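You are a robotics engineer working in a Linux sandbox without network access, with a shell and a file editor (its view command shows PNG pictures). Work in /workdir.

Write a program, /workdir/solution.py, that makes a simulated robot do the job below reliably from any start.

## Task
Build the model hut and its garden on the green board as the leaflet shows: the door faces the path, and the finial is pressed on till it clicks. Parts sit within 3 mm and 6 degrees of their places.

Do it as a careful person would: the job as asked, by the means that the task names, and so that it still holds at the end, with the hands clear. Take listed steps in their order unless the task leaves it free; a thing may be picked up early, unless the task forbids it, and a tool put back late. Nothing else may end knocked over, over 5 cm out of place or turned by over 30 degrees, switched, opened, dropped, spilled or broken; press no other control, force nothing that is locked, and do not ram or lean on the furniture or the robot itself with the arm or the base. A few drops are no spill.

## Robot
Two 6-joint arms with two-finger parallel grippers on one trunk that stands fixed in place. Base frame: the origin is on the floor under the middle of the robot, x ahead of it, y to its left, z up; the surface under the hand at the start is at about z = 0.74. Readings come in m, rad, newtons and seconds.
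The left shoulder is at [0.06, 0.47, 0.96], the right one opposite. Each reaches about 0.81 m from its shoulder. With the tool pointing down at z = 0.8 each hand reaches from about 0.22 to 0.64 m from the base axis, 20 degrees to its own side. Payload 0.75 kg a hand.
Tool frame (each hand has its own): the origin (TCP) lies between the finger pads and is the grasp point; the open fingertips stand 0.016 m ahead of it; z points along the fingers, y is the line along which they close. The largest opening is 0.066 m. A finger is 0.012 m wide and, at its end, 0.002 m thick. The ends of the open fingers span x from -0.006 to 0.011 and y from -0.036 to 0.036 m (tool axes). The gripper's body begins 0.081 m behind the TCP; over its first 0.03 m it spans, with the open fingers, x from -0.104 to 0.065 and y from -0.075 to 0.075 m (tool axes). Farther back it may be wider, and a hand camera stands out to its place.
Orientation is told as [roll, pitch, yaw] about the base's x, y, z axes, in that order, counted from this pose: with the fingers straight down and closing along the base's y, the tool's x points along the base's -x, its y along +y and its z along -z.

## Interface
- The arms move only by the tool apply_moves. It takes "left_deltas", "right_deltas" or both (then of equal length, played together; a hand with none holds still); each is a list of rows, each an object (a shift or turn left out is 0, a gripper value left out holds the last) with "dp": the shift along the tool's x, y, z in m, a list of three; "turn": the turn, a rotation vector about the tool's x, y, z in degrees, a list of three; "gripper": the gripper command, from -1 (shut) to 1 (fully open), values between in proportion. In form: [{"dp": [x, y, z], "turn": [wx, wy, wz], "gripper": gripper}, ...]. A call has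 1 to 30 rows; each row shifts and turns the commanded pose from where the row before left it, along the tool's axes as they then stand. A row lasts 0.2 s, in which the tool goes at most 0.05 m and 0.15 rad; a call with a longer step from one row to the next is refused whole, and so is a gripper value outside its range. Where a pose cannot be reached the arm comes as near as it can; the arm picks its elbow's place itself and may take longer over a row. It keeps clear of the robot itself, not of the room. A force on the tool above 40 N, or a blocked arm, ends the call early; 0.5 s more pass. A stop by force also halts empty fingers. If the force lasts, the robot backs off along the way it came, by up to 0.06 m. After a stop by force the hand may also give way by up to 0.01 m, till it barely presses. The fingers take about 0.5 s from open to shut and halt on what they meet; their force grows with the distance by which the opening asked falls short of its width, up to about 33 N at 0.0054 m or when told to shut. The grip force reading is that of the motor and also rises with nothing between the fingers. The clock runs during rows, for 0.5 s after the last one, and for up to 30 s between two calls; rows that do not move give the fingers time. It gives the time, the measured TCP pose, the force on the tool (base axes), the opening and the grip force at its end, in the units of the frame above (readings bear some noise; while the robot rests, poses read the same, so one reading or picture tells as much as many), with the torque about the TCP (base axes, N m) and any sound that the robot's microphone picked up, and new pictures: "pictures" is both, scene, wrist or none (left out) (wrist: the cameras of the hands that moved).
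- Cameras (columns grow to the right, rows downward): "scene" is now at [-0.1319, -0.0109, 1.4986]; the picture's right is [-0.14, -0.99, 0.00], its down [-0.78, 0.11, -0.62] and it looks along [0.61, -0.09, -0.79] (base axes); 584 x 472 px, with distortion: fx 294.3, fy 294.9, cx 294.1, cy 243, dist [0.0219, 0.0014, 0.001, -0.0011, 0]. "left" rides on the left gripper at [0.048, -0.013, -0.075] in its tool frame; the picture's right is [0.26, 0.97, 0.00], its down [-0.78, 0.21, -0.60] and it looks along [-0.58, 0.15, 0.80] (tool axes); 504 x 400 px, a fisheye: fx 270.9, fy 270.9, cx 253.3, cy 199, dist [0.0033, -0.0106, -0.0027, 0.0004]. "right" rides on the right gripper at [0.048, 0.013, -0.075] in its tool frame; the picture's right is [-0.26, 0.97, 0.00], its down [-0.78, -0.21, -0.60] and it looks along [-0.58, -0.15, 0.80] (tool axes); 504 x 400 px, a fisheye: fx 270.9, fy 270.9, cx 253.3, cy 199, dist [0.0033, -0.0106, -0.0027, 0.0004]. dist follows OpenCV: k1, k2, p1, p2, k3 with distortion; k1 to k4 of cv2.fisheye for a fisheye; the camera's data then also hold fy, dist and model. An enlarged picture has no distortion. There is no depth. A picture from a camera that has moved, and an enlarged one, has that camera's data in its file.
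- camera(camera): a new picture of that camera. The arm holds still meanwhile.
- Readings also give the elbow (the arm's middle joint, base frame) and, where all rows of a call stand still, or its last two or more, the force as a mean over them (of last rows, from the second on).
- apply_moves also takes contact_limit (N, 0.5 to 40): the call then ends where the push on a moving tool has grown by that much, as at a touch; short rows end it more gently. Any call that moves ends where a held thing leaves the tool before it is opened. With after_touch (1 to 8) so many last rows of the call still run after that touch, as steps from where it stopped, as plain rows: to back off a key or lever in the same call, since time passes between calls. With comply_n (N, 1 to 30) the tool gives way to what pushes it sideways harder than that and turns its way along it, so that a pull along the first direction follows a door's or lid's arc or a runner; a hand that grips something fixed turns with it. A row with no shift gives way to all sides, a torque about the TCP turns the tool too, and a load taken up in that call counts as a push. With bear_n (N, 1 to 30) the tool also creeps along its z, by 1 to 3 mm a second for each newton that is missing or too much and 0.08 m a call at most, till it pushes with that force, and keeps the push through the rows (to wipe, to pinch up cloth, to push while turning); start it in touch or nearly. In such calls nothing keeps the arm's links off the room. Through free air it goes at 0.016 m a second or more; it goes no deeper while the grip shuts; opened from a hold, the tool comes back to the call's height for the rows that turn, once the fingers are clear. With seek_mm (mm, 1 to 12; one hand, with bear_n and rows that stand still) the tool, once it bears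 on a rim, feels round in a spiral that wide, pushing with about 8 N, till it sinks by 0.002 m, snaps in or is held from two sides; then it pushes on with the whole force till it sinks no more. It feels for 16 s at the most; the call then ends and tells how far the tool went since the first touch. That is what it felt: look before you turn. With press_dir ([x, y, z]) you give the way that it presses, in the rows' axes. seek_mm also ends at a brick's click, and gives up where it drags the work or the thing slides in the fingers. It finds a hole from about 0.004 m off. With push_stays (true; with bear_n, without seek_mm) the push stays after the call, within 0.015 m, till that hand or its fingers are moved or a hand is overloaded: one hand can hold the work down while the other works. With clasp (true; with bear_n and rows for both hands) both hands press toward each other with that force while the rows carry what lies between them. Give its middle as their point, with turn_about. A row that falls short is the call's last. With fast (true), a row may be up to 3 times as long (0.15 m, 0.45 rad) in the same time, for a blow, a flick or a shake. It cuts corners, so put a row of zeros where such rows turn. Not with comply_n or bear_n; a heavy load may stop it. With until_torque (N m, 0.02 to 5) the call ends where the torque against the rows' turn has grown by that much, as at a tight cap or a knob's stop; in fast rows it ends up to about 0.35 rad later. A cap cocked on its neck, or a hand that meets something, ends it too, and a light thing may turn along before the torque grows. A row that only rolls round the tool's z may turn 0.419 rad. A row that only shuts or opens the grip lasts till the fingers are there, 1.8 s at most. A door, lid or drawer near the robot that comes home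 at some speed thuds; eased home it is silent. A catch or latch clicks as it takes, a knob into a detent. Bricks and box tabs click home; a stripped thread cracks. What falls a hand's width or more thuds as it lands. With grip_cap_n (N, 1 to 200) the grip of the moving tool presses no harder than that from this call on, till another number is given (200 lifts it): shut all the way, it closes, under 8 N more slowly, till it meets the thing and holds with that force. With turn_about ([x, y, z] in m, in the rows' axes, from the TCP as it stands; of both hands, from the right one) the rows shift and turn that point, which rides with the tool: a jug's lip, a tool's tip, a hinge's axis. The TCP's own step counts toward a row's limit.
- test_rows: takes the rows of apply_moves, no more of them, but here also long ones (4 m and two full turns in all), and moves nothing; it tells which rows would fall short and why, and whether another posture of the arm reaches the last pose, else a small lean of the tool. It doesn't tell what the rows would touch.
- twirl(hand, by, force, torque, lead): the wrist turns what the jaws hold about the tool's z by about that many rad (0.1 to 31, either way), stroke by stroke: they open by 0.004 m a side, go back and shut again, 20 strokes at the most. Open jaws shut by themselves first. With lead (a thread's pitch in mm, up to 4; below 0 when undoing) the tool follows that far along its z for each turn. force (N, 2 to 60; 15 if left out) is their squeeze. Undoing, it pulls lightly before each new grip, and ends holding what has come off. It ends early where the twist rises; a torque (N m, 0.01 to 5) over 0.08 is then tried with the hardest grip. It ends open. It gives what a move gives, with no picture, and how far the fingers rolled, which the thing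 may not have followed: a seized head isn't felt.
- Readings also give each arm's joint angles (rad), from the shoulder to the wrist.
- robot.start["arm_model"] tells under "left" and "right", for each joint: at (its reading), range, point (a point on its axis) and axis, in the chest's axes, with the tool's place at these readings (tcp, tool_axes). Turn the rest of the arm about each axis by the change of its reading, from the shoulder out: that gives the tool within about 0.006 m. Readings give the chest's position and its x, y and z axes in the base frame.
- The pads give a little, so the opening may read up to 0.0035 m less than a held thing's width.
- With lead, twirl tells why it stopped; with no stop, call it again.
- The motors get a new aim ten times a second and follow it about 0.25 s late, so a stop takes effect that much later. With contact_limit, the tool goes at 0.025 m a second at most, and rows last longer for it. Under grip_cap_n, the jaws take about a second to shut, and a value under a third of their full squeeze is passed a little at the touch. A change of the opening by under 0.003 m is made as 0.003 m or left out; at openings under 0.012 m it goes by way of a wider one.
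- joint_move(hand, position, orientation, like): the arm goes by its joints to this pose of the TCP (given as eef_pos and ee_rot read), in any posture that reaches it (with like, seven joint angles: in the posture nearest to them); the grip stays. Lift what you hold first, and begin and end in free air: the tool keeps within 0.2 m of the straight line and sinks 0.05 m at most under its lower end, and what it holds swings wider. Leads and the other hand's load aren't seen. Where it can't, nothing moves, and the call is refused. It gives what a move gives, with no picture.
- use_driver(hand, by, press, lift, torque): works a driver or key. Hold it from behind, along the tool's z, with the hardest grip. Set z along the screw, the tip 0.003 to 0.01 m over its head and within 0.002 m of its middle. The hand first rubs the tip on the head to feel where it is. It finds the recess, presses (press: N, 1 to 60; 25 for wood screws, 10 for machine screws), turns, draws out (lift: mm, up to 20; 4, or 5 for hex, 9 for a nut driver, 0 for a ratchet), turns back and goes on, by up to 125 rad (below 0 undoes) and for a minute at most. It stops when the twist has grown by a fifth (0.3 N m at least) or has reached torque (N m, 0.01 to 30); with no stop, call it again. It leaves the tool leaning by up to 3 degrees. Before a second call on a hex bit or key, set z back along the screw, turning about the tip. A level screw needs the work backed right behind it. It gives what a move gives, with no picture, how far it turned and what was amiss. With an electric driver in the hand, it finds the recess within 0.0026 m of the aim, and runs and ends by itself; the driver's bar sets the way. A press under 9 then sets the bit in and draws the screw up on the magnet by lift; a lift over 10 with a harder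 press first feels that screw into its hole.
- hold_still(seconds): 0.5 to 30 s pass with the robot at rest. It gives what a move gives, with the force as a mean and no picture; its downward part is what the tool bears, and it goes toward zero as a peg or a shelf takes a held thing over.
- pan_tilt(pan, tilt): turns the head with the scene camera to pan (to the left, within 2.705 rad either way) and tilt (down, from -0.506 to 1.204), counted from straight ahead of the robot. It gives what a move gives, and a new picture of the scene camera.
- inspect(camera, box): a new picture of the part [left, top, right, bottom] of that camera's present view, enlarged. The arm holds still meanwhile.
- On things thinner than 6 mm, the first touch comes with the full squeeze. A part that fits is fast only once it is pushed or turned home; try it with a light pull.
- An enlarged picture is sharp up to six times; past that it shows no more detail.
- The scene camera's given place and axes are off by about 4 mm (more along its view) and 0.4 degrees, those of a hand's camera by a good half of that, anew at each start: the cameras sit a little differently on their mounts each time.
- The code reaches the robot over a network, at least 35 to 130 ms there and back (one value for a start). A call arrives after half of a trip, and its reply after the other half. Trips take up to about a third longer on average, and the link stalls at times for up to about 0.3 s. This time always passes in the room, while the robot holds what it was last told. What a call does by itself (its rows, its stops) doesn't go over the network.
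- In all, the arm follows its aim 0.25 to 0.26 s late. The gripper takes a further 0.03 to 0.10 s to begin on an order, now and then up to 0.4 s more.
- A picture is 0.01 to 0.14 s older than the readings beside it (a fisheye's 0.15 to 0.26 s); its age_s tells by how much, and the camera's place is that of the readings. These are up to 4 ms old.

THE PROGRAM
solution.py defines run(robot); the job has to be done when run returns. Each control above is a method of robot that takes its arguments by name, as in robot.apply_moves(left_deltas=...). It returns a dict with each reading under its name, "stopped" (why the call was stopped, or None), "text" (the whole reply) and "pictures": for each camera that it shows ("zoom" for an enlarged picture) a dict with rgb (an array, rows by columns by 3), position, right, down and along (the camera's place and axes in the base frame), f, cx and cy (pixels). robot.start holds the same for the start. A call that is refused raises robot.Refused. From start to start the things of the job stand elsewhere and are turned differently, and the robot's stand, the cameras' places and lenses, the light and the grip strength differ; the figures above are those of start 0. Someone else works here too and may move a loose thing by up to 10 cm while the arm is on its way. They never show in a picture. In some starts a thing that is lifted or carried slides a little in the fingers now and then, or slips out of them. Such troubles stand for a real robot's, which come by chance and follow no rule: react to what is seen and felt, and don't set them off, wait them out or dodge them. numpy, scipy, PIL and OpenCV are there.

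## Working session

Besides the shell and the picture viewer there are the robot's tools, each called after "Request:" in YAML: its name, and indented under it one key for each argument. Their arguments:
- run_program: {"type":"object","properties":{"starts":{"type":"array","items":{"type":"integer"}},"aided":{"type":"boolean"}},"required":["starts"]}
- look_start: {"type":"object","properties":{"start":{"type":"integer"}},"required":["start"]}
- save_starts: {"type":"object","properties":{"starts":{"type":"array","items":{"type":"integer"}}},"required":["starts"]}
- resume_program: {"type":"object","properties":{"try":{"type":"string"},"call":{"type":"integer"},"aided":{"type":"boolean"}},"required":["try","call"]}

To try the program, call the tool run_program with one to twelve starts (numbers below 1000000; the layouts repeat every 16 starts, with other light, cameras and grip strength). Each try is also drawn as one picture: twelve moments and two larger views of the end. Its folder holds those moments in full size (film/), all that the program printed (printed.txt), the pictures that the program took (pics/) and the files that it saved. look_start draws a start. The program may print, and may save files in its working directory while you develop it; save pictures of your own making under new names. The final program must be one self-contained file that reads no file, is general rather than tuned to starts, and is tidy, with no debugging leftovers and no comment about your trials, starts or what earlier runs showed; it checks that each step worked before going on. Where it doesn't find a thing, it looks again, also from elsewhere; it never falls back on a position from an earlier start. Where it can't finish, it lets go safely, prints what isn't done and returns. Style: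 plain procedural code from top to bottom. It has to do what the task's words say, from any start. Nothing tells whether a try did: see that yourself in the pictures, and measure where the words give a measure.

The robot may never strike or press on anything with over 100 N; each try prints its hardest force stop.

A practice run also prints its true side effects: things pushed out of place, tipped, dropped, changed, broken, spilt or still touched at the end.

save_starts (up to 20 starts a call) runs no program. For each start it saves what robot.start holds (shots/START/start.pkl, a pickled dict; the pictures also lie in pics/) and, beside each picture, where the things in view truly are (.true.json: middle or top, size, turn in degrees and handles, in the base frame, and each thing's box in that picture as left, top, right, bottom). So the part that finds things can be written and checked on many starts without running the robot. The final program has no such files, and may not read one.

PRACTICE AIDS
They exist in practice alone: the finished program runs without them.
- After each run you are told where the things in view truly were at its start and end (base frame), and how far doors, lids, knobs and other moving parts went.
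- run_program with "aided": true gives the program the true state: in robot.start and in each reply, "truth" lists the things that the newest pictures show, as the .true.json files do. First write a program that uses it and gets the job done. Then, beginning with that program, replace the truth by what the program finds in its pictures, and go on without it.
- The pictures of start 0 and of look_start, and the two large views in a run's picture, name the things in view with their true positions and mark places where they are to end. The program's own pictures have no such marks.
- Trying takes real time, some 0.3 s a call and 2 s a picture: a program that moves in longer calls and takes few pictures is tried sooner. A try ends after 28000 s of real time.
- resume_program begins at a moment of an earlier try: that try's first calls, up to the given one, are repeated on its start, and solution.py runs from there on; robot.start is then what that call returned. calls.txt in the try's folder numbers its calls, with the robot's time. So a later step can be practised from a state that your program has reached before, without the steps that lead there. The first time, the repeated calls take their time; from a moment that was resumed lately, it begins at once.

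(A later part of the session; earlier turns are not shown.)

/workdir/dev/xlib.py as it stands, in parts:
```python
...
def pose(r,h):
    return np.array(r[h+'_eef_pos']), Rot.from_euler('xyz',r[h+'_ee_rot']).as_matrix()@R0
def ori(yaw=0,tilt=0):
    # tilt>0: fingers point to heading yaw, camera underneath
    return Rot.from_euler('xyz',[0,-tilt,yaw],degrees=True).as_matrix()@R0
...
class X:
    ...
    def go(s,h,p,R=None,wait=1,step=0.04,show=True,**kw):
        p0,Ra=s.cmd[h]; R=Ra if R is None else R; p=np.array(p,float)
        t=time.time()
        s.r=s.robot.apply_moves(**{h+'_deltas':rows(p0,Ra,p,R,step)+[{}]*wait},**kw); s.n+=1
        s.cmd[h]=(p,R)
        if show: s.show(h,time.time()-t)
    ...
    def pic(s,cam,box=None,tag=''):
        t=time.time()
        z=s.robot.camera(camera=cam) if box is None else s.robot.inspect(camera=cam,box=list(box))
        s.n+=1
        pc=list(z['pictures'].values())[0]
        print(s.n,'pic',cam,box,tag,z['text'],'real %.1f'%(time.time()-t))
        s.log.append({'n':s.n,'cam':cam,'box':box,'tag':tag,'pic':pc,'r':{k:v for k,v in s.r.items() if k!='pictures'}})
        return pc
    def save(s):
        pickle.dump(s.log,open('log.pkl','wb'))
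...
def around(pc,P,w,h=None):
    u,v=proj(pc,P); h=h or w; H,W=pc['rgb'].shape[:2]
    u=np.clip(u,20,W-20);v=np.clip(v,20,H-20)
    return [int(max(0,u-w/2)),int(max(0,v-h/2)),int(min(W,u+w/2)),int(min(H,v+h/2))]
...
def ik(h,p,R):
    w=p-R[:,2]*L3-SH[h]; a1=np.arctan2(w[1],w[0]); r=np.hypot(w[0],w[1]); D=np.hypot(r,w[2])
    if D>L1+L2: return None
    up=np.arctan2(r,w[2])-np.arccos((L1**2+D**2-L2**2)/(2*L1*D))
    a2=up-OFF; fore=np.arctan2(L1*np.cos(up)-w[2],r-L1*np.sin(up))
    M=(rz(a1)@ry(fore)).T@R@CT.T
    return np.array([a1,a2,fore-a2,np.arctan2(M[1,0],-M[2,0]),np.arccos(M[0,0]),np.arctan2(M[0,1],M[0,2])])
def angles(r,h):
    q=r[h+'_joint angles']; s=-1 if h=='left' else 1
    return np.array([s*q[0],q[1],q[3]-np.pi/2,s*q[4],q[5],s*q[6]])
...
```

View /workdir/dev/m2.png

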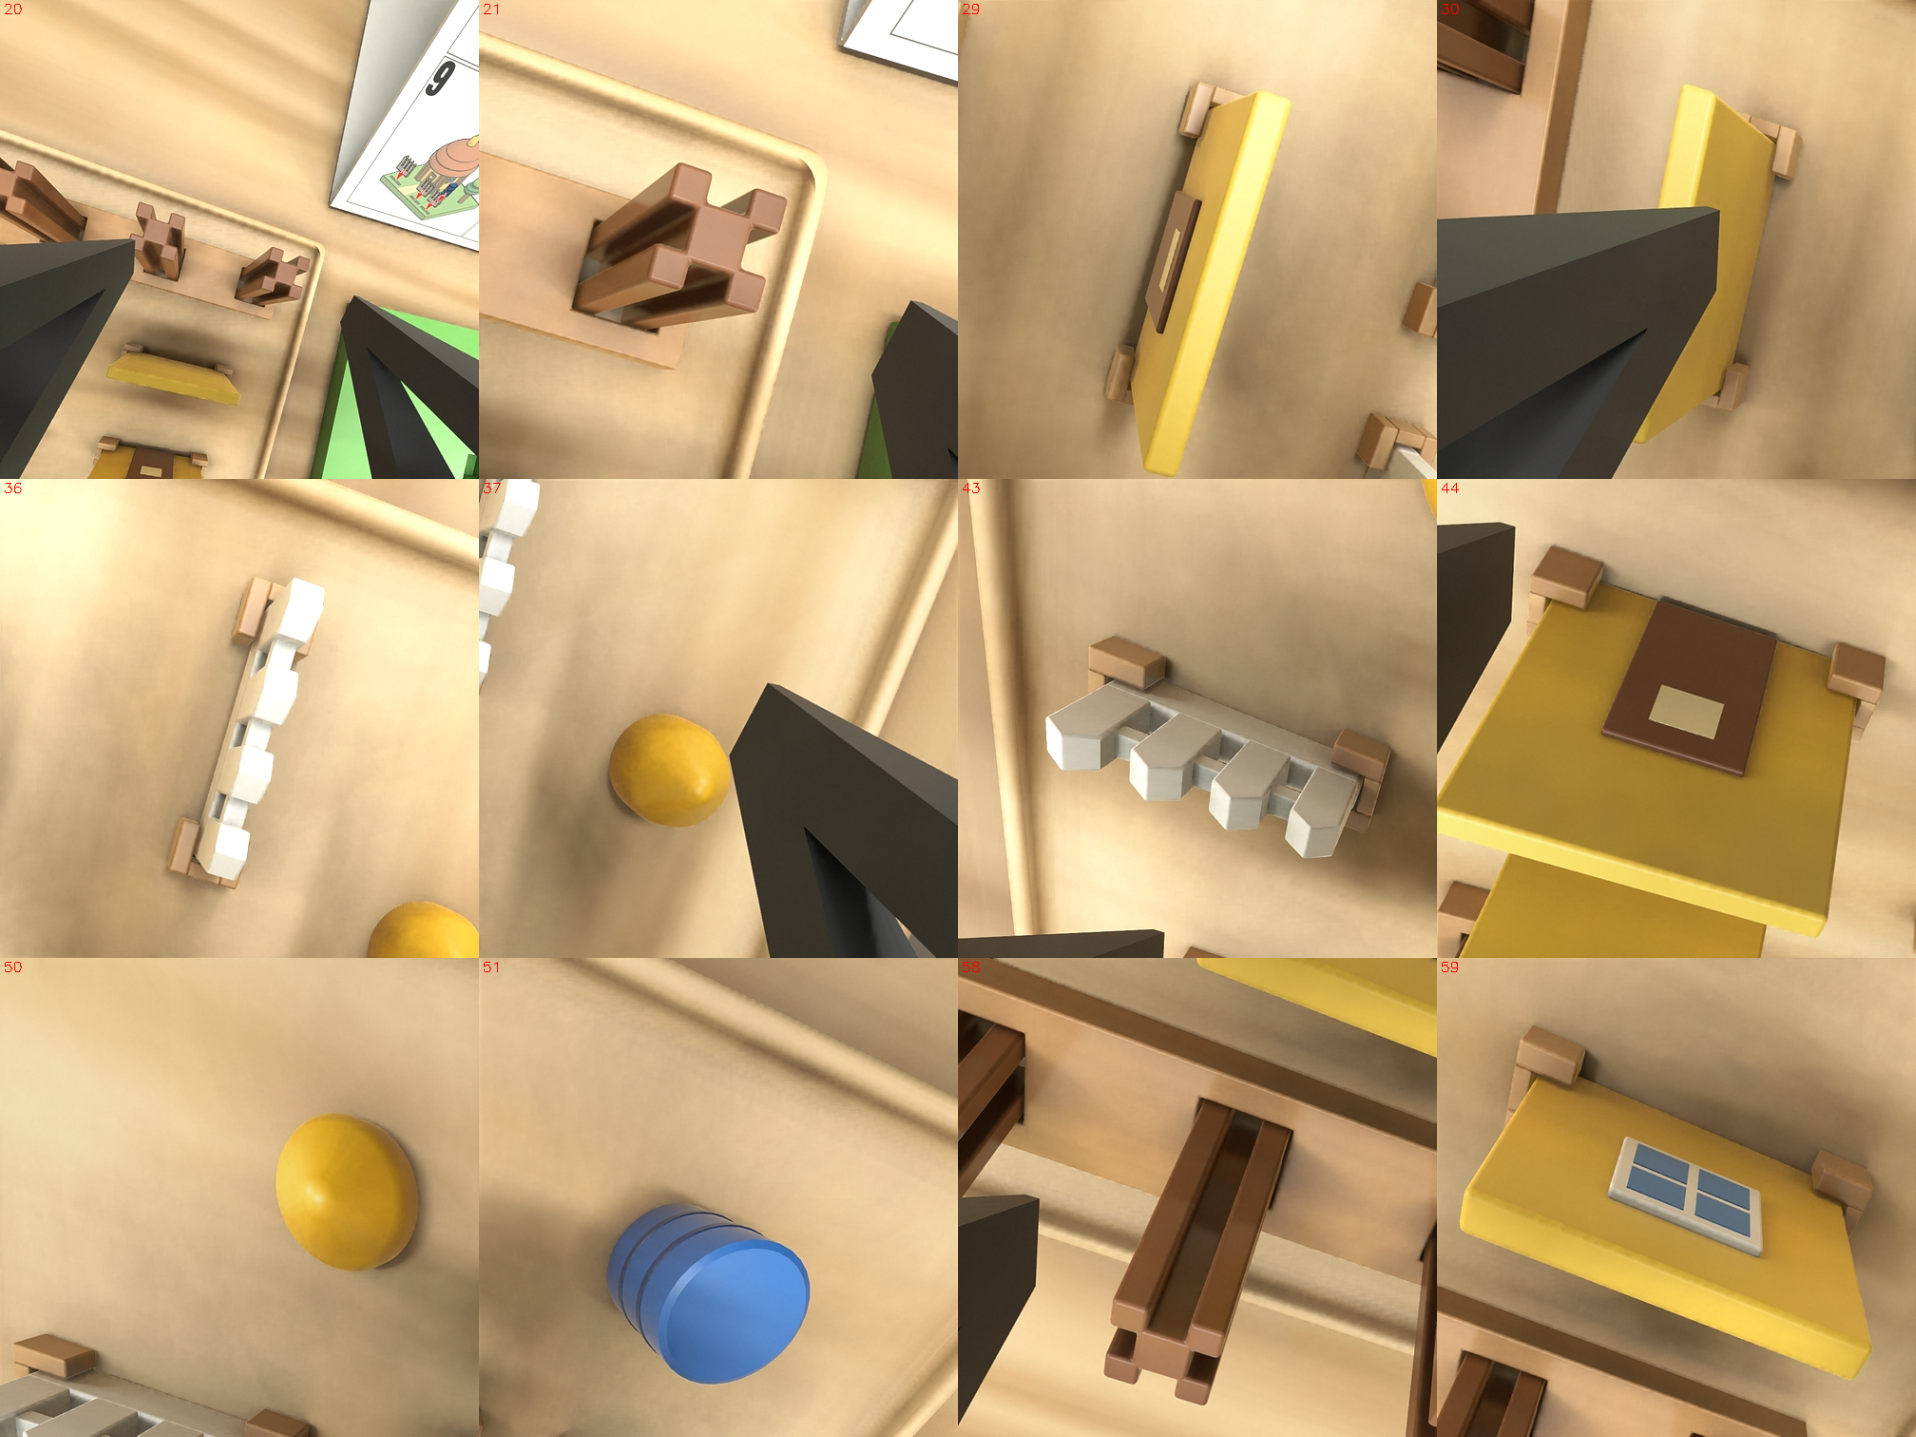

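View /workdir/dev/m.png

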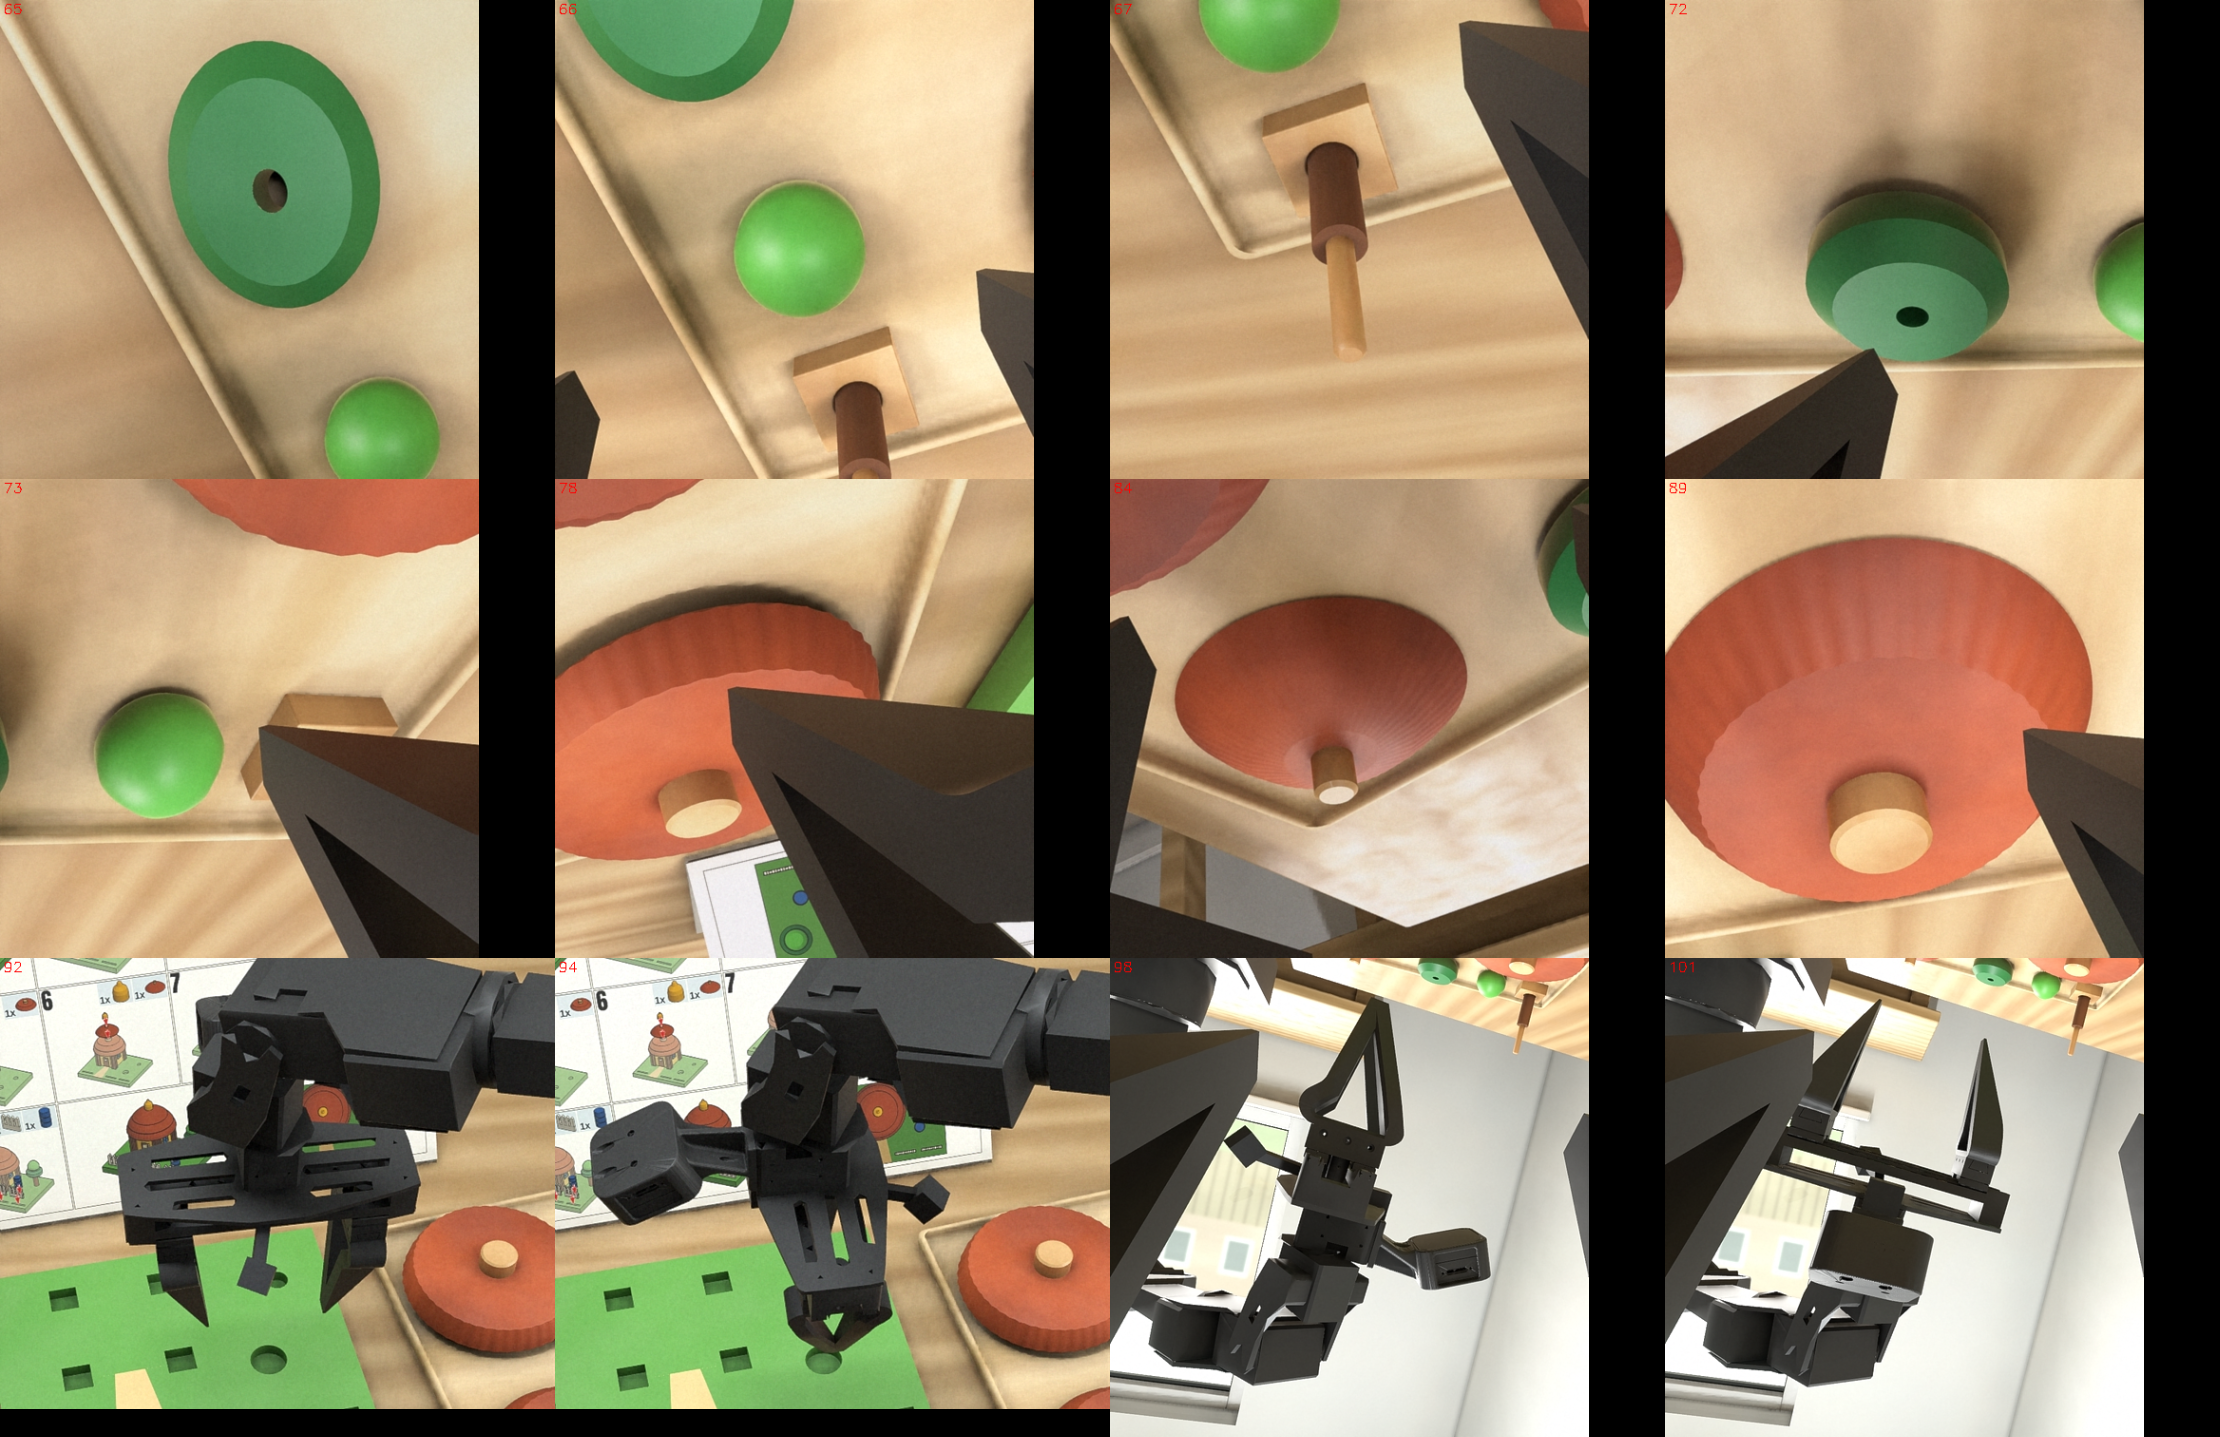

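```bash
cd /workdir; cat > dev/e4.py <<'E'
def run(robot):
    x=X(robot)
    rng=np.random.default_rng(0)
    sc=robot.start['pictures']['scene']
    tr=robot.start['truth']
    tr=tr['things'] if isinstance(tr,dict) else tr
    b=[t for t in tr if 'board' in t['name']][0]; B=np.array(b['centre'])
    x.log.append({'n':-1,'board':b})
    park={'left':[0.3,0.5,1.1],'right':[0.3,-0.5,1.1]}
    for h in park: x.go(h,park[h],ori(),show=0)
    x.pic('scene',around(sc,B,sc['f']*0.4,sc['f']*0.32),'board')
    for h in park:
        k=0
        while k<12:
            p=B+[rng.uniform(-.08,.03),rng.uniform(-.06,.06),rng.uniform(0.075,0.11)]
            R=ori(rng.uniform(-180,180),rng.uniform(-35,35))
            a=ik(h,p,R)
            if a is None or abs(a[5])>2.9 or a[1]>1.1 or not 0.4<a[4]<2.0 or a[2]<-1.2: continue
            k+=1
            x.go(h,p+[0,0,0.05],R,show=0,wait=0)
            x.go(h,p,R,show=0,wait=1)
            x.pic(h,None,'pose')
            if k%6==0:
                for j in range(6):
                    for d in [0.03,0.005,0.002,-0.06,-0.005,-0.002,0.03]:
                        a=a.copy(); a[j]+=d*(-1 if j in(1,2) else 1)*(0.6 if j<3 else 1.5)
                        x.go(h,None,a=a,show=0,wait=0)
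                        if abs(d)>0.02 : x.pic(h,None,'j%d'%j)
            x.go(h,p+[0,0,0.05],R,show=0,wait=0)
        x.go(h,park[h],ori(),show=0)
    x.save()
E
sed -i "s/print(s.n,'pic',cam,box,tag,z\['text'\],'real %.1f'%(time.time()-t))/pass/" dev/xlib.py
cat dev/xlib.py dev/e4.py > solution.py
```

```text
(no output)
```

Request:
run_program:
  starts: [0,7,14]
  aided: true

```text
start 0: the program ran to its end; ended at 281 s after 339 calls; force stops 0; side effects: none; picture: runs/006_start0/film.png
truly, at the start (base frame, m): green garden board middle [0.44, -0.047, 0.75], turned -86.0 degrees; grooved corner post middle [0.52, 0.345, 0.784], turned -90.0 degrees; grooved corner post middle [0.52, 0.285, 0.784], turned -90.0 degrees; grooved corner post middle [0.52, 0.225, 0.784], turned -90.0 degrees; grooved corner post middle [0.52, 0.165, 0.784], turned -90.0 degrees; plain wall panel middle [0.455, 0.2, 0.779], turned -90.0 degrees; window wall panel middle [0.39, 0.31, 0.779], turned -90.0 degrees; window wall panel middle [0.455, 0.31, 0.779], turned -90.0 degrees; door wall panel middle [0.39, 0.2, 0.779], turned -90.0 degrees; large roof tier middle [0.476, -0.301, 0.765], turned -83.0 degrees; medium roof tier middle [0.312, -0.317, 0.761], turned -83.0 degrees; small roof tier middle [0.296, -0.456, 0.763], turned -83.0 degrees; tree trunk middle [0.538, -0.434, 0.791], turned -83.0 degrees; wide tree crown middle [0.406, -0.452, 0.756], turned -83.0 degrees; small tree crown middle [0.482, -0.441, 0.758], turned -83.0 degrees; rain barrel middle [0.27, 0.31, 0.765], turned -90.0 degrees
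truly, at the end (base frame, m): green garden board middle [0.44, -0.047, 0.75], turned -86.0 degrees; grooved corner post middle [0.52, 0.345, 0.784], turned -90.0 degrees; grooved corner post middle [0.52, 0.285, 0.784], turned -90.0 degrees; grooved corner post middle [0.52, 0.225, 0.784], turned -90.0 degrees; grooved corner post middle [0.52, 0.165, 0.784], turned -90.0 degrees; plain wall panel middle [0.455, 0.2, 0.779], turned -90.0 degrees; window wall panel middle [0.39, 0.31, 0.779], turned -90.0 degrees; window wall panel middle [0.455, 0.31, 0.779], turned -90.0 degrees; door wall panel middle [0.39, 0.2, 0.779], turned -90.0 degrees; large roof tier middle [0.476, -0.301, 0.765], turned -83.0 degrees; medium roof tier middle [0.312, -0.317, 0.761], turned -83.0 degrees; small roof tier middle [0.296, -0.456, 0.763], turned -83.0 degrees; tree trunk middle [0.538, -0.434, 0.791], turned -83.0 degrees; wide tree crown middle [0.406, -0.452, 0.756], turned -83.0 degrees; small tree crown middle [0.482, -0.441, 0.758], turned -83.0 degrees; rain barrel middle [0.27, 0.31, 0.765], turned -90.0 degrees
unreachable left [0.40220453 0.01266519 0.90932924] None
unreachable left [0.40220453 0.01266519 0.90932924] None
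unreachable left [0.4292019  0.00425855 0.8904132 ] None
unreachable left [0.4292019  0.00425855 0.8904132 ] None

start 7: the program ran to its end; ended at 282 s after 335 calls; force stops 0; side effects: none; picture: runs/006_start7/film.png
truly, at the start (base frame, m): green garden board middle [0.507, 0.002, 0.75], turned -89.0 degrees; grooved corner post middle [0.62, 0.395, 0.784], turned -90.0 degrees; grooved corner post middle [0.62, 0.335, 0.784], turned -90.0 degrees; grooved corner post middle [0.62, 0.275, 0.784], turned -90.0 degrees; grooved corner post middle [0.62, 0.215, 0.784], turned -90.0 degrees; plain wall panel middle [0.555, 0.25, 0.779], turned -90.0 degrees; window wall panel middle [0.49, 0.36, 0.779], turned -90.0 degrees; window wall panel middle [0.555, 0.36, 0.779], turned -90.0 degrees; door wall panel middle [0.49, 0.25, 0.779], turned -90.0 degrees; large roof tier middle [0.596, -0.268, 0.765], turned -97.0 degrees; medium roof tier middle [0.433, -0.244, 0.761], turned -97.0 degrees; small roof tier middle [0.385, -0.376, 0.763], turned -97.0 degrees; tree trunk middle [0.625, -0.412, 0.791], turned -97.0 degrees; wide tree crown middle [0.493, -0.398, 0.756], turned -97.0 degrees; small tree crown middle [0.568, -0.406, 0.758], turned -97.0 degrees; rain barrel middle [0.37, 0.36, 0.765], turned -90.0 degrees
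truly, at the end (base frame, m): green garden board middle [0.507, 0.002, 0.75], turned -89.0 degrees; grooved corner post middle [0.62, 0.395, 0.784], turned -90.0 degrees; grooved corner post middle [0.62, 0.335, 0.784], turned -90.0 degrees; grooved corner post middle [0.62, 0.275, 0.784], turned -90.0 degrees; grooved corner post middle [0.62, 0.215, 0.784], turned -90.0 degrees; plain wall panel middle [0.555, 0.25, 0.779], turned -90.0 degrees; window wall panel middle [0.49, 0.36, 0.779], turned -90.0 degrees; window wall panel middle [0.555, 0.36, 0.779], turned -90.0 degrees; door wall panel middle [0.49, 0.25, 0.779], turned -90.0 degrees; large roof tier middle [0.596, -0.268, 0.765], turned -97.0 degrees; medium roof tier middle [0.433, -0.244, 0.761], turned -97.0 degrees; small roof tier middle [0.385, -0.376, 0.763], turned -97.0 degrees; tree trunk middle [0.625, -0.412, 0.791], turned -97.0 degrees; wide tree crown middle [0.493, -0.398, 0.756], turned -97.0 degrees; small tree crown middle [0.568, -0.406, 0.758], turned -97.0 degrees; rain barrel middle [0.37, 0.36, 0.765], turned -90.0 degrees
unreachable left [0.44632212 0.04558147 0.89395114] None
unreachable left [0.44632212 0.04558147 0.89395114] None
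unreachable left [0.46920453 0.06166519 0.90932924] None
unreachable left [0.46920453 0.06166519 0.90932924] None
unreachable right [ 0.47005185 -0.04915108  0.89166584] None
unreachable right [ 0.47005185 -0.04915108  0.89166584] None
unreachable right [ 0.44581236 -0.01099902  0.90135675] None
unreachable right [ 0.44581236 -0.01099902  0.90135675] None
unreachable right [0.42833612 0.02755924 0.90008627] None
unreachable right [0.42833612 0.02755924 0.90008627] None

start 14: the program ran to its end; ended at 309 s after 341 calls; force stops 0; side effects: none; picture: runs/006_start14/film.png
truly, at the start (base frame, m): green garden board middle [0.377, 0.062, 0.75], turned -84.0 degrees; grooved corner post middle [0.52, 0.445, 0.784], turned -90.0 degrees; grooved corner post middle [0.52, 0.385, 0.784], turned -90.0 degrees; grooved corner post middle [0.52, 0.325, 0.784], turned -90.0 degrees; grooved corner post middle [0.52, 0.265, 0.784], turned -90.0 degrees; plain wall panel middle [0.455, 0.3, 0.779], turned -90.0 degrees; window wall panel middle [0.39, 0.41, 0.779], turned -90.0 degrees; window wall panel middle [0.455, 0.41, 0.779], turned -90.0 degrees; door wall panel middle [0.39, 0.3, 0.779], turned -90.0 degrees; large roof tier middle [0.479, -0.206, 0.765], turned -79.0 degrees; medium roof tier middle [0.316, -0.233, 0.761], turned -79.0 degrees; small roof tier middle [0.31, -0.373, 0.763], turned -79.0 degrees; tree trunk middle [0.55, -0.335, 0.791], turned -79.0 degrees; wide tree crown middle [0.42, -0.362, 0.756], turned -79.0 degrees; small tree crown middle [0.494, -0.346, 0.758], turned -79.0 degrees; rain barrel middle [0.27, 0.41, 0.765], turned -90.0 degrees
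truly, at the end (base frame, m): green garden board middle [0.377, 0.062, 0.75], turned -84.0 degrees; grooved corner post middle [0.52, 0.445, 0.784], turned -90.0 degrees; grooved corner post middle [0.52, 0.385, 0.784], turned -90.0 degrees; grooved corner post middle [0.52, 0.325, 0.784], turned -90.0 degrees; grooved corner post middle [0.52, 0.265, 0.784], turned -90.0 degrees; plain wall panel middle [0.455, 0.3, 0.779], turned -90.0 degrees; window wall panel middle [0.39, 0.41, 0.779], turned -90.0 degrees; window wall panel middle [0.455, 0.41, 0.779], turned -90.0 degrees; door wall panel middle [0.39, 0.3, 0.779], turned -90.0 degrees; large roof tier middle [0.479, -0.206, 0.765], turned -79.0 degrees; medium roof tier middle [0.316, -0.233, 0.761], turned -79.0 degrees; small roof tier middle [0.31, -0.373, 0.763], turned -79.0 degrees; tree trunk middle [0.55, -0.335, 0.791], turned -79.0 degrees; wide tree crown middle [0.42, -0.362, 0.756], turned -79.0 degrees; small tree crown middle [0.494, -0.346, 0.758], turned -79.0 degrees; rain barrel middle [0.27, 0.41, 0.765], turned -90.0 degrees
unreachable left [0.38674389 0.00232862 0.90500915] None
unreachable left [0.38674389 0.00232862 0.90500915] None
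```

```bash
cd /workdir; cat > dev/a1.py <<'E'
import sys; sys.path.insert(0,'/workdir/dev')
from xlib import *
np.set_printoptions(linewidth=200,suppress=True,precision=1)
for s in [0,7,14]:
    L=pickle.load(open(f'/workdir/runs/006_start{s}/log.pkl','rb'))
    M=[e for e in L if 'c' in e]
    prev={}
    out={}
    for e in M:
        h=e['h']; q=ik(h,*pose(e['r'],h))
        if q is None: continue
        if h in prev:
            dc=e['c']-prev[h][0]; dq=q-prev[h][1]
            if (abs(dc)>1e-9).sum()==1:
                j=np.argmax(abs(dc)); out.setdefault((h,j),[]).append((dc[j]*1e3,dq[j]*1e3,(e['c']-q)[j]*1e3,abs(np.delete(dq,j)).max()*1e3))
        prev[h]=(e['c'],q)
    print('start',s)
    for k,v in out.items():
        v=np.array(v)
        if s==0 or k[0]=='left': print(k[0][0],k[1],'dc',v[:7,0],'c-q',v[:,2],'other',v[:,3].max().round(1))
E
python3 dev/a1.py
```

```text
start 0
l 0 dc [ 18.    3.    1.2 -36.   -3.   -1.2  18. ] c-q [ 2.8  1.5  2.3  3.3  0.2 -0.5  3.8 -0.   2.5  2.9  1.5 -1.4 -2.3  1.1] other 18.8
l 1 dc [-18.   -3.   -1.2  36.    3.    1.2 -18. ] c-q [-21.7 -25.1 -25.5  -0.7   2.7   4.1 -14.7 -15.4 -18.6 -19.3   1.4   4.5   3.2 -14.2] other 10.5
l 2 dc [-18.   -3.   -1.2  36.    3.    1.2 -18. ] c-q [-7.9 -2.2  1.   9.5  7.2  6.9  6.5 -7.  -3.5 -4.   7.3  7.9  8.4 -4.9] other 8.4
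l 3 dc [ 45.    7.5   3.  -90.   -7.5  -3.   45. ] c-q [ 9.2  0.3  3.3 -3.2 -3.  -6.   7.6 11.7  6.4  6.9 -8.7 -4.  -4.8  5.3] other 6.0
l 4 dc [ 45.    7.5   3.  -90.   -7.5  -3.   45. ] c-q [ -5.4 -15.4 -12.7 -21.8 -13.3  -8.1  -7.8   5.5   2.9  -1.4 -11.5 -12.2  -7.7  -0.7] other 5.0
l 5 dc [ 45.    7.5   3.  -90.   -7.5  -3.   45. ] c-q [  2.2   3.4   5.4  -6.7  -9.2 -13.3  -2.8   4.8   0.2   1.2  -2.8  -7.2  -5.8   3. ] other 9.9
r 0 dc [ 18.    3.    1.2 -36.   -3.   -1.2  18. ] c-q [ 4.1  6.1  6.8  1.7 -0.5  0.7  4.5  2.4  4.2  2.6  2.6 -0.3 -1.5  4.3] other 10.5
r 1 dc [-18.   -3.   -1.2  36.    3.    1.2 -18. ] c-q [-19.4 -23.2 -23.5   0.3   2.    2.2 -18.4 -16.3 -19.1 -20.6   7.    7.6   7.4  -9.8] other 10.2
r 2 dc [-18.   -3.   -1.2  36.    3.    1.2 -18. ] c-q [10.1  8.4 10.1 23.4 11.6 10.3  8.3 -5.4 -0.3  1.4  9.7  6.3  7.  -7.9] other 6.7
r 3 dc [ 45.    7.5   3.  -90.   -7.5  -3.   45. ] c-q [  7.6   5.8   3.1  -6.1  -1.8  -3.5   4.7   5.8   0.4   3.5 -12.1  -4.2  -5.    5.1] other 6.9
r 4 dc [ 45.    7.5   3.  -90.   -7.5  -3.   45. ] c-q [  2.6   1.    4.3 -16.1  -9.  -12.    0.2  -1.   -1.6  -2.5  -6.7 -12.8 -11.9   6.2] other 7.3
r 5 dc [ 45.    7.5   3.  -90.   -7.5  -3.   45. ] c-q [11.9  4.   3.2 -2.   2.6  1.2  9.7  6.8  3.4  6.4 -6.4 -3.6 -6.7  8. ] other 7.5
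start 7
l 0 dc [ 18.    3.    1.2 -36.   -3.   -1.2  18. ] c-q [ 2.3  4.7  5.6 -0.6 -1.  -2.1  0.8  4.6  7.2  4.9  2.7 -0.9 -2.1  2.6] other 10.7
l 1 dc [-18.   -3.   -1.2  36.    3.    1.2 -18. ] c-q [-25.8 -29.1 -30.9  -1.    2.    3.  -14.8 -12.5 -15.9 -15.9   6.7   8.9   9.8 -10.6] other 9.6
l 2 dc [-18.   -3.   -1.2  36.    3.    1.2 -18. ] c-q [ -4.6   3.8   5.2  26.1  10.1  14.2   0.4 -10.4  -9.5  -5.9  11.2   2.3   3.  -12.6] other 4.0
l 3 dc [ 45.    7.5   3.  -90.   -7.5  -3.   45. ] c-q [  8.2   2.7   5.8 -10.2  -5.9  -4.5   1.7   6.6   0.3   3.6  -6.9 -10.  -10.9   2.6] other 9.1
l 4 dc [ 45.    7.5   3.  -90.   -7.5  -3.   45. ] c-q [ -2.9   0.5  -0.4  -9.3 -12.1 -18.2  11.    6.8  12.3  13.1  -5.1  -5.   -8.8   7.9] other 12.3
l 5 dc [ 45.    7.5   3.  -90.   -7.5  -3.   45. ] c-q [ 4.4  9.8 12.8 -1.2  0.2 -2.9 10.7  5.4 14.1  4.9  1.7 -3.5  0.9  1.7] other 12.9
start 14
l 0 dc [ 18.    3.    1.2 -36.   -3.   -1.2  18. ] c-q [-0.9  0.6  0.2 -4.5 -6.8 -8.   1.3 -1.6  1.6  2.7 -0.  -2.7 -4.2 -0.3] other 8.2
l 1 dc [-18.   -3.   -1.2  36.    3.    1.2 -18. ] c-q [-17.9 -20.5 -21.1   5.5   7.6   9.2  -9.8 -22.7 -24.8 -26.3  -0.7   1.1   0.3 -17.2] other 4.7
l 2 dc [-18.   -3.   -1.2  36.    3.    1.2 -18. ] c-q [-3.9  2.4  0.9  7.7  8.1  3.6 -6.  -5.8 -0.7 -0.2 10.8  7.3  3.6 -7.7] other 6.4
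l 3 dc [ 45.    7.5   3.  -90.   -7.5  -3.   45. ] c-q [ -3.3  -7.7  -4.8 -18.2 -14.9 -17.6  -7.8  -6.5  -7.4  -3.6 -19.7 -13.6 -14.8 -10.3] other 11.6
l 4 dc [ 45.    7.5   3.  -90.   -7.5  -3.   45. ] c-q [  0.   -4.2  -1.4  -8.5 -10.4  -5.4   0.5   9.6   6.7   9.9  -3.8  -0.9  -1.    4.6] other 5.1
l 5 dc [ 45.    7.5   3.  -90.   -7.5  -3.   45. ] c-q [ 9.9  9.9  0.4  0.5  2.8 -0.3  6.5  0.9 -1.6  1.6 -5.3 -6.  -1.6  5.1] other 8.0
```

```bash
cd /workdir; cat > dev/a2.py <<'E'
import sys; sys.path.insert(0,'/workdir/dev')
from xlib import *
np.set_printoptions(linewidth=200,suppress=True,precision=1)
L=pickle.load(open(f'/workdir/runs/006_start0/log.pkl','rb'))
M=[e for e in L if 'c' in e and e['h']=='left']
k0=[i for i in range(1,len(M)) if (abs(M[i]['c']-M[i-1]['c'])>1e-9).sum()==1][42]
c0=M[k0-1]['c']; print(c0.round(2)*1000)
f=lambda v:' '.join('%6.1f'%x for x in v)
for e in M[k0-1:k0+42]:
    h=e['h']; q=ik(h,*pose(e['r'],h))
    print(e['r']['t'],'c',f((e['c']-c0)*1e3),'| ikq',f((q-c0)*1e3),'| q',f((angles(e['r'],h)-c0)*1e3))
E
python3 dev/a2.py
```

```text
[-1070.   690.  -300.   370.   990. -1130.]
108.1 c    0.0    0.0    0.0    0.0    0.0    0.0 | ikq    1.7   -4.3  -17.4   -7.5   13.9    9.8 | q    1.1   -3.3  -18.6   -7.8   14.4   11.4
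108.9 c   18.0    0.0    0.0    0.0    0.0    0.0 | ikq   18.0   -3.1  -12.5   -5.7    8.7    5.4 | q   19.1   -3.3  -11.6   -6.8    7.4    7.4
109.8 c   21.0    0.0    0.0    0.0    0.0    0.0 | ikq   18.5   -3.6  -10.9   -5.6    7.6    5.3 | q   19.1   -3.3  -11.6   -6.8    7.4    7.4
110.5 c   22.2    0.0    0.0    0.0    0.0    0.0 | ikq   19.3   -3.7  -10.0   -5.5    6.5    5.8 | q   19.1   -3.3  -11.6   -6.8    7.4    7.4
111.3 c  -13.8    0.0    0.0    0.0    0.0    0.0 | ikq  -15.3   -3.4  -10.1   -7.1    8.0    4.3 | q  -15.9   -3.3   -9.6   -6.8    7.4    4.4
112.1 c  -16.8    0.0    0.0    0.0    0.0    0.0 | ikq  -15.4   -3.4   -8.9   -6.9    7.0    3.7 | q  -15.9   -3.3   -9.6   -6.8    7.4    4.4
112.9 c  -18.0    0.0    0.0    0.0    0.0    0.0 | ikq  -15.7   -2.3  -10.2   -5.8    9.1    2.9 | q  -15.9   -3.3   -9.6   -6.8    7.4    4.4
113.7 c    0.0    0.0    0.0    0.0    0.0    0.0 | ikq   -1.1   -1.9  -10.6   -6.2    8.5    7.3 | q    0.1   -3.3   -9.6   -6.8    9.4    9.4
114.5 c    0.0  -18.0    0.0    0.0    0.0    0.0 | ikq   -0.0   -2.6   -5.3   -2.6    3.8    5.0 | q    0.1   -3.3   -6.6   -2.8    4.4    6.4
115.3 c    0.0  -21.0    0.0    0.0    0.0    0.0 | ikq   -0.1   -2.4   -5.9   -2.2    5.2    4.8 | q    0.1   -3.3   -6.6   -2.8    5.4    6.4
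116.1 c    0.0  -22.2    0.0    0.0    0.0    0.0 | ikq   -0.1   -2.9   -5.4   -2.2    5.1    4.9 | q    0.1   -3.3   -6.6   -2.8    5.4    6.4
116.9 c    0.0   13.8    0.0    0.0    0.0    0.0 | ikq   -0.4   12.4  -10.0   -5.3   13.1    7.7 | q    0.1   10.7   -6.6   -6.8   11.4    9.4
117.7 c    0.0   16.8    0.0    0.0    0.0    0.0 | ikq   -0.1   12.3   -8.7   -6.1   10.2    8.0 | q    0.1   12.7   -8.6   -6.8   11.4    9.4
118.5 c    0.0   18.0    0.0    0.0    0.0    0.0 | ikq   -0.1   14.8   -9.1   -5.6    8.2    7.1 | q    0.1   14.7   -8.6   -6.8    7.4    9.4
119.2 c    0.0    0.0    0.0    0.0    0.0    0.0 | ikq   -0.5   14.2   -5.6   -0.4    1.6    3.0 | q    0.1   14.7   -6.6   -0.8    2.4    6.4
120.1 c    0.0    0.0  -18.0    0.0    0.0    0.0 | ikq   -0.1   13.3  -11.0   -2.1    2.7    4.3 | q    0.1   14.7  -13.6   -2.8    4.4    6.4
120.9 c    0.0    0.0  -21.0    0.0    0.0    0.0 | ikq    0.5   12.8  -17.5   -3.6    2.4    5.0 | q    0.1   14.7  -20.6   -4.8    4.4    6.4
121.7 c    0.0    0.0  -22.2    0.0    0.0    0.0 | ikq    0.4   12.8  -18.2   -3.8    3.1    5.2 | q    0.1   14.7  -20.6   -4.8    4.4    6.4
122.4 c    0.0    0.0   13.8    0.0    0.0    0.0 | ikq    0.4   13.2    6.5   -3.5   -2.4    2.3 | q    0.1   12.7    5.4   -2.8   -1.6    2.4
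123.3 c    0.0    0.0   16.8    0.0    0.0    0.0 | ikq    0.1   12.6    8.9   -4.0   -1.1    3.6 | q    0.1   12.7    9.4   -2.8   -1.6    2.4
124.0 c    0.0    0.0   18.0    0.0    0.0    0.0 | ikq   -0.1   12.8    9.6   -2.7   -0.0    2.4 | q    0.1   12.7    9.4   -2.8    0.4    2.4
124.8 c    0.0    0.0   -0.0    0.0    0.0    0.0 | ikq    0.3   12.9    4.9   -2.4    2.2    2.1 | q    0.1   12.7    4.4   -2.8    4.4    2.4
125.7 c    0.0    0.0   -0.0   45.0    0.0    0.0 | ikq    0.2   12.6    2.2   33.3    2.4    5.7 | q    0.1   12.7    2.4   33.2    2.4    6.4
126.5 c    0.0    0.0   -0.0   52.5    0.0    0.0 | ikq    0.2   13.1    0.1   46.1    3.6   -0.2 | q    0.1   12.7    2.4   46.2    2.4    0.4
127.3 c    0.0    0.0   -0.0   55.5    0.0    0.0 | ikq   -0.1   12.9    0.5   48.6    2.7    2.5 | q    0.1   12.7    2.4   47.2    0.4    4.4
128.0 c    0.0    0.0   -0.0  -34.5    0.0    0.0 | ikq   -0.2   11.2    3.8  -25.8   -0.1   -1.3 | q    0.1   12.7    2.4  -28.8    2.4    2.4
128.9 c    0.0    0.0   -0.0  -42.0    0.0    0.0 | ikq    0.5   10.9    3.0  -38.0   -1.6   -1.3 | q    0.1   12.7    2.4  -37.8    0.4    0.4
129.6 c    0.0    0.0   -0.0  -45.0    0.0    0.0 | ikq    0.4   10.8    2.8  -40.2   -0.4   -0.0 | q    0.1   10.7    2.4  -39.8    0.4    0.4
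130.4 c    0.0    0.0   -0.0   -0.0    0.0    0.0 | ikq    0.4   10.3    3.9   -5.3   -5.0    0.2 | q    0.1   10.7    2.4   -4.8   -2.6    0.4
131.2 c    0.0    0.0   -0.0   -0.0   45.0    0.0 | ikq   -0.3   11.5    1.8   -0.8   39.5    0.6 | q    0.1   10.7    2.4   -0.8   39.4    2.4
132.1 c    0.0    0.0   -0.0   -0.0   52.5    0.0 | ikq   -0.2   11.1    2.0    1.8   49.6   -3.3 | q    0.1   10.7    2.4    0.2   49.4   -0.6
132.8 c    0.0    0.0   -0.0   -0.0   55.5    0.0 | ikq   -0.2   10.5    3.1    2.2   56.9   -3.5 | q    0.1   10.7    2.4    0.2   58.4   -0.6
133.6 c    0.0    0.0   -0.0   -0.0  -34.5    0.0 | ikq    0.1   10.6    2.2    0.8  -23.0   -2.2 | q    0.1   10.7    2.4   -0.8  -23.6    0.4
134.4 c    0.0    0.0   -0.0   -0.0  -42.0    0.0 | ikq    0.1   10.8   -0.6   -1.1  -29.8    1.6 | q    0.1   10.7    0.4   -0.8  -29.6    2.4
135.2 c    0.0    0.0   -0.0   -0.0  -45.0    0.0 | ikq    0.1   10.4   -2.7   -0.4  -37.3   -1.6 | q    0.1   10.7   -2.6   -0.8  -36.6   -0.6
136.0 c    0.0    0.0   -0.0   -0.0    0.0    0.0 | ikq   -0.6    9.6   -1.2   -3.8    0.7    2.9 | q    0.1   10.7   -2.6   -4.8    2.4    6.4
137.0 c    0.0    0.0   -0.0   -0.0    0.0   45.0 | ikq   -0.1   10.7   -4.1    1.5    6.1   40.2 | q    0.1   10.7   -2.6    0.2    5.4   42.4
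137.8 c    0.0    0.0   -0.0   -0.0    0.0   52.5 | ikq   -0.7   10.6   -3.7   -1.4    6.8   52.3 | q    0.1   10.7   -2.6   -4.8    5.4   56.4
138.6 c    0.0    0.0   -0.0   -0.0    0.0   55.5 | ikq    0.1    9.5   -2.7   -3.7    5.3   54.3 | q    0.1   10.7   -2.6   -4.8    5.4   56.4
139.4 c    0.0    0.0   -0.0   -0.0    0.0  -34.5 | ikq    0.2   10.3   -4.4   -0.7    5.3  -31.7 | q    0.1    8.7   -2.6   -0.8    5.4  -30.6
140.3 c    0.0    0.0   -0.0   -0.0    0.0  -42.0 | ikq   -0.1    9.9   -3.3   -0.9    3.9  -34.8 | q    0.1    8.7   -2.6   -2.8    5.4  -32.6
141.1 c    0.0    0.0   -0.0   -0.0    0.0  -45.0 | ikq    0.4   10.6   -5.4   -3.2    6.4  -39.2 | q    0.1    8.7   -2.6   -2.8    5.4  -37.6
141.8 c    0.0    0.0   -0.0   -0.0    0.0   -0.0 | ikq    0.2   10.5   -5.4   -3.3    6.1   -3.0 | q    0.1    8.7   -2.6   -2.8    5.4   -2.6
```

```bash
cd /workdir; cat > dev/a3.py <<'E'
import sys; sys.path.insert(0,'/workdir/dev')
from xlib import *
L=pickle.load(open('/workdir/runs/003_start0/log.pkl','rb'))
pc=L[0]['pic']; im=pc['rgb'][:,:,::-1]
# corners of the top face (from the picture), board frame: x along the long side, path at -y
src=np.float32([[840-759,529],[1464-759,414],[1346-759,69],[793-759,159]])/1.3
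S=5;dst=np.float32([[0,200],[260,200],[260,0],[0,0]])*S+20
H=cv2.getPerspectiveTransform(src,dst)
o=cv2.warpPerspective(im,H,(260*S+40,200*S+40),flags=cv2.INTER_CUBIC)
for x in range(-130,131,10):
    cv2.line(o,((x+130)*S+20,0),((x+130)*S+20,2000),(255,255,255),1); cv2.putText(o,str(x),((x+130)*S+8,12),0,0.4,(0,0,255))
for y in range(-100,101,10):
    cv2.line(o,(0,(100-y)*S+20),(2000,(100-y)*S+20),(255,255,255),1); cv2.putText(o,str(y),(0,(100-y)*S+18),0,0.4,(0,0,255))
cv2.imwrite('/workdir/dev/m.png',o)
E
python3 dev/a3.py
```

```text
(no output)
```

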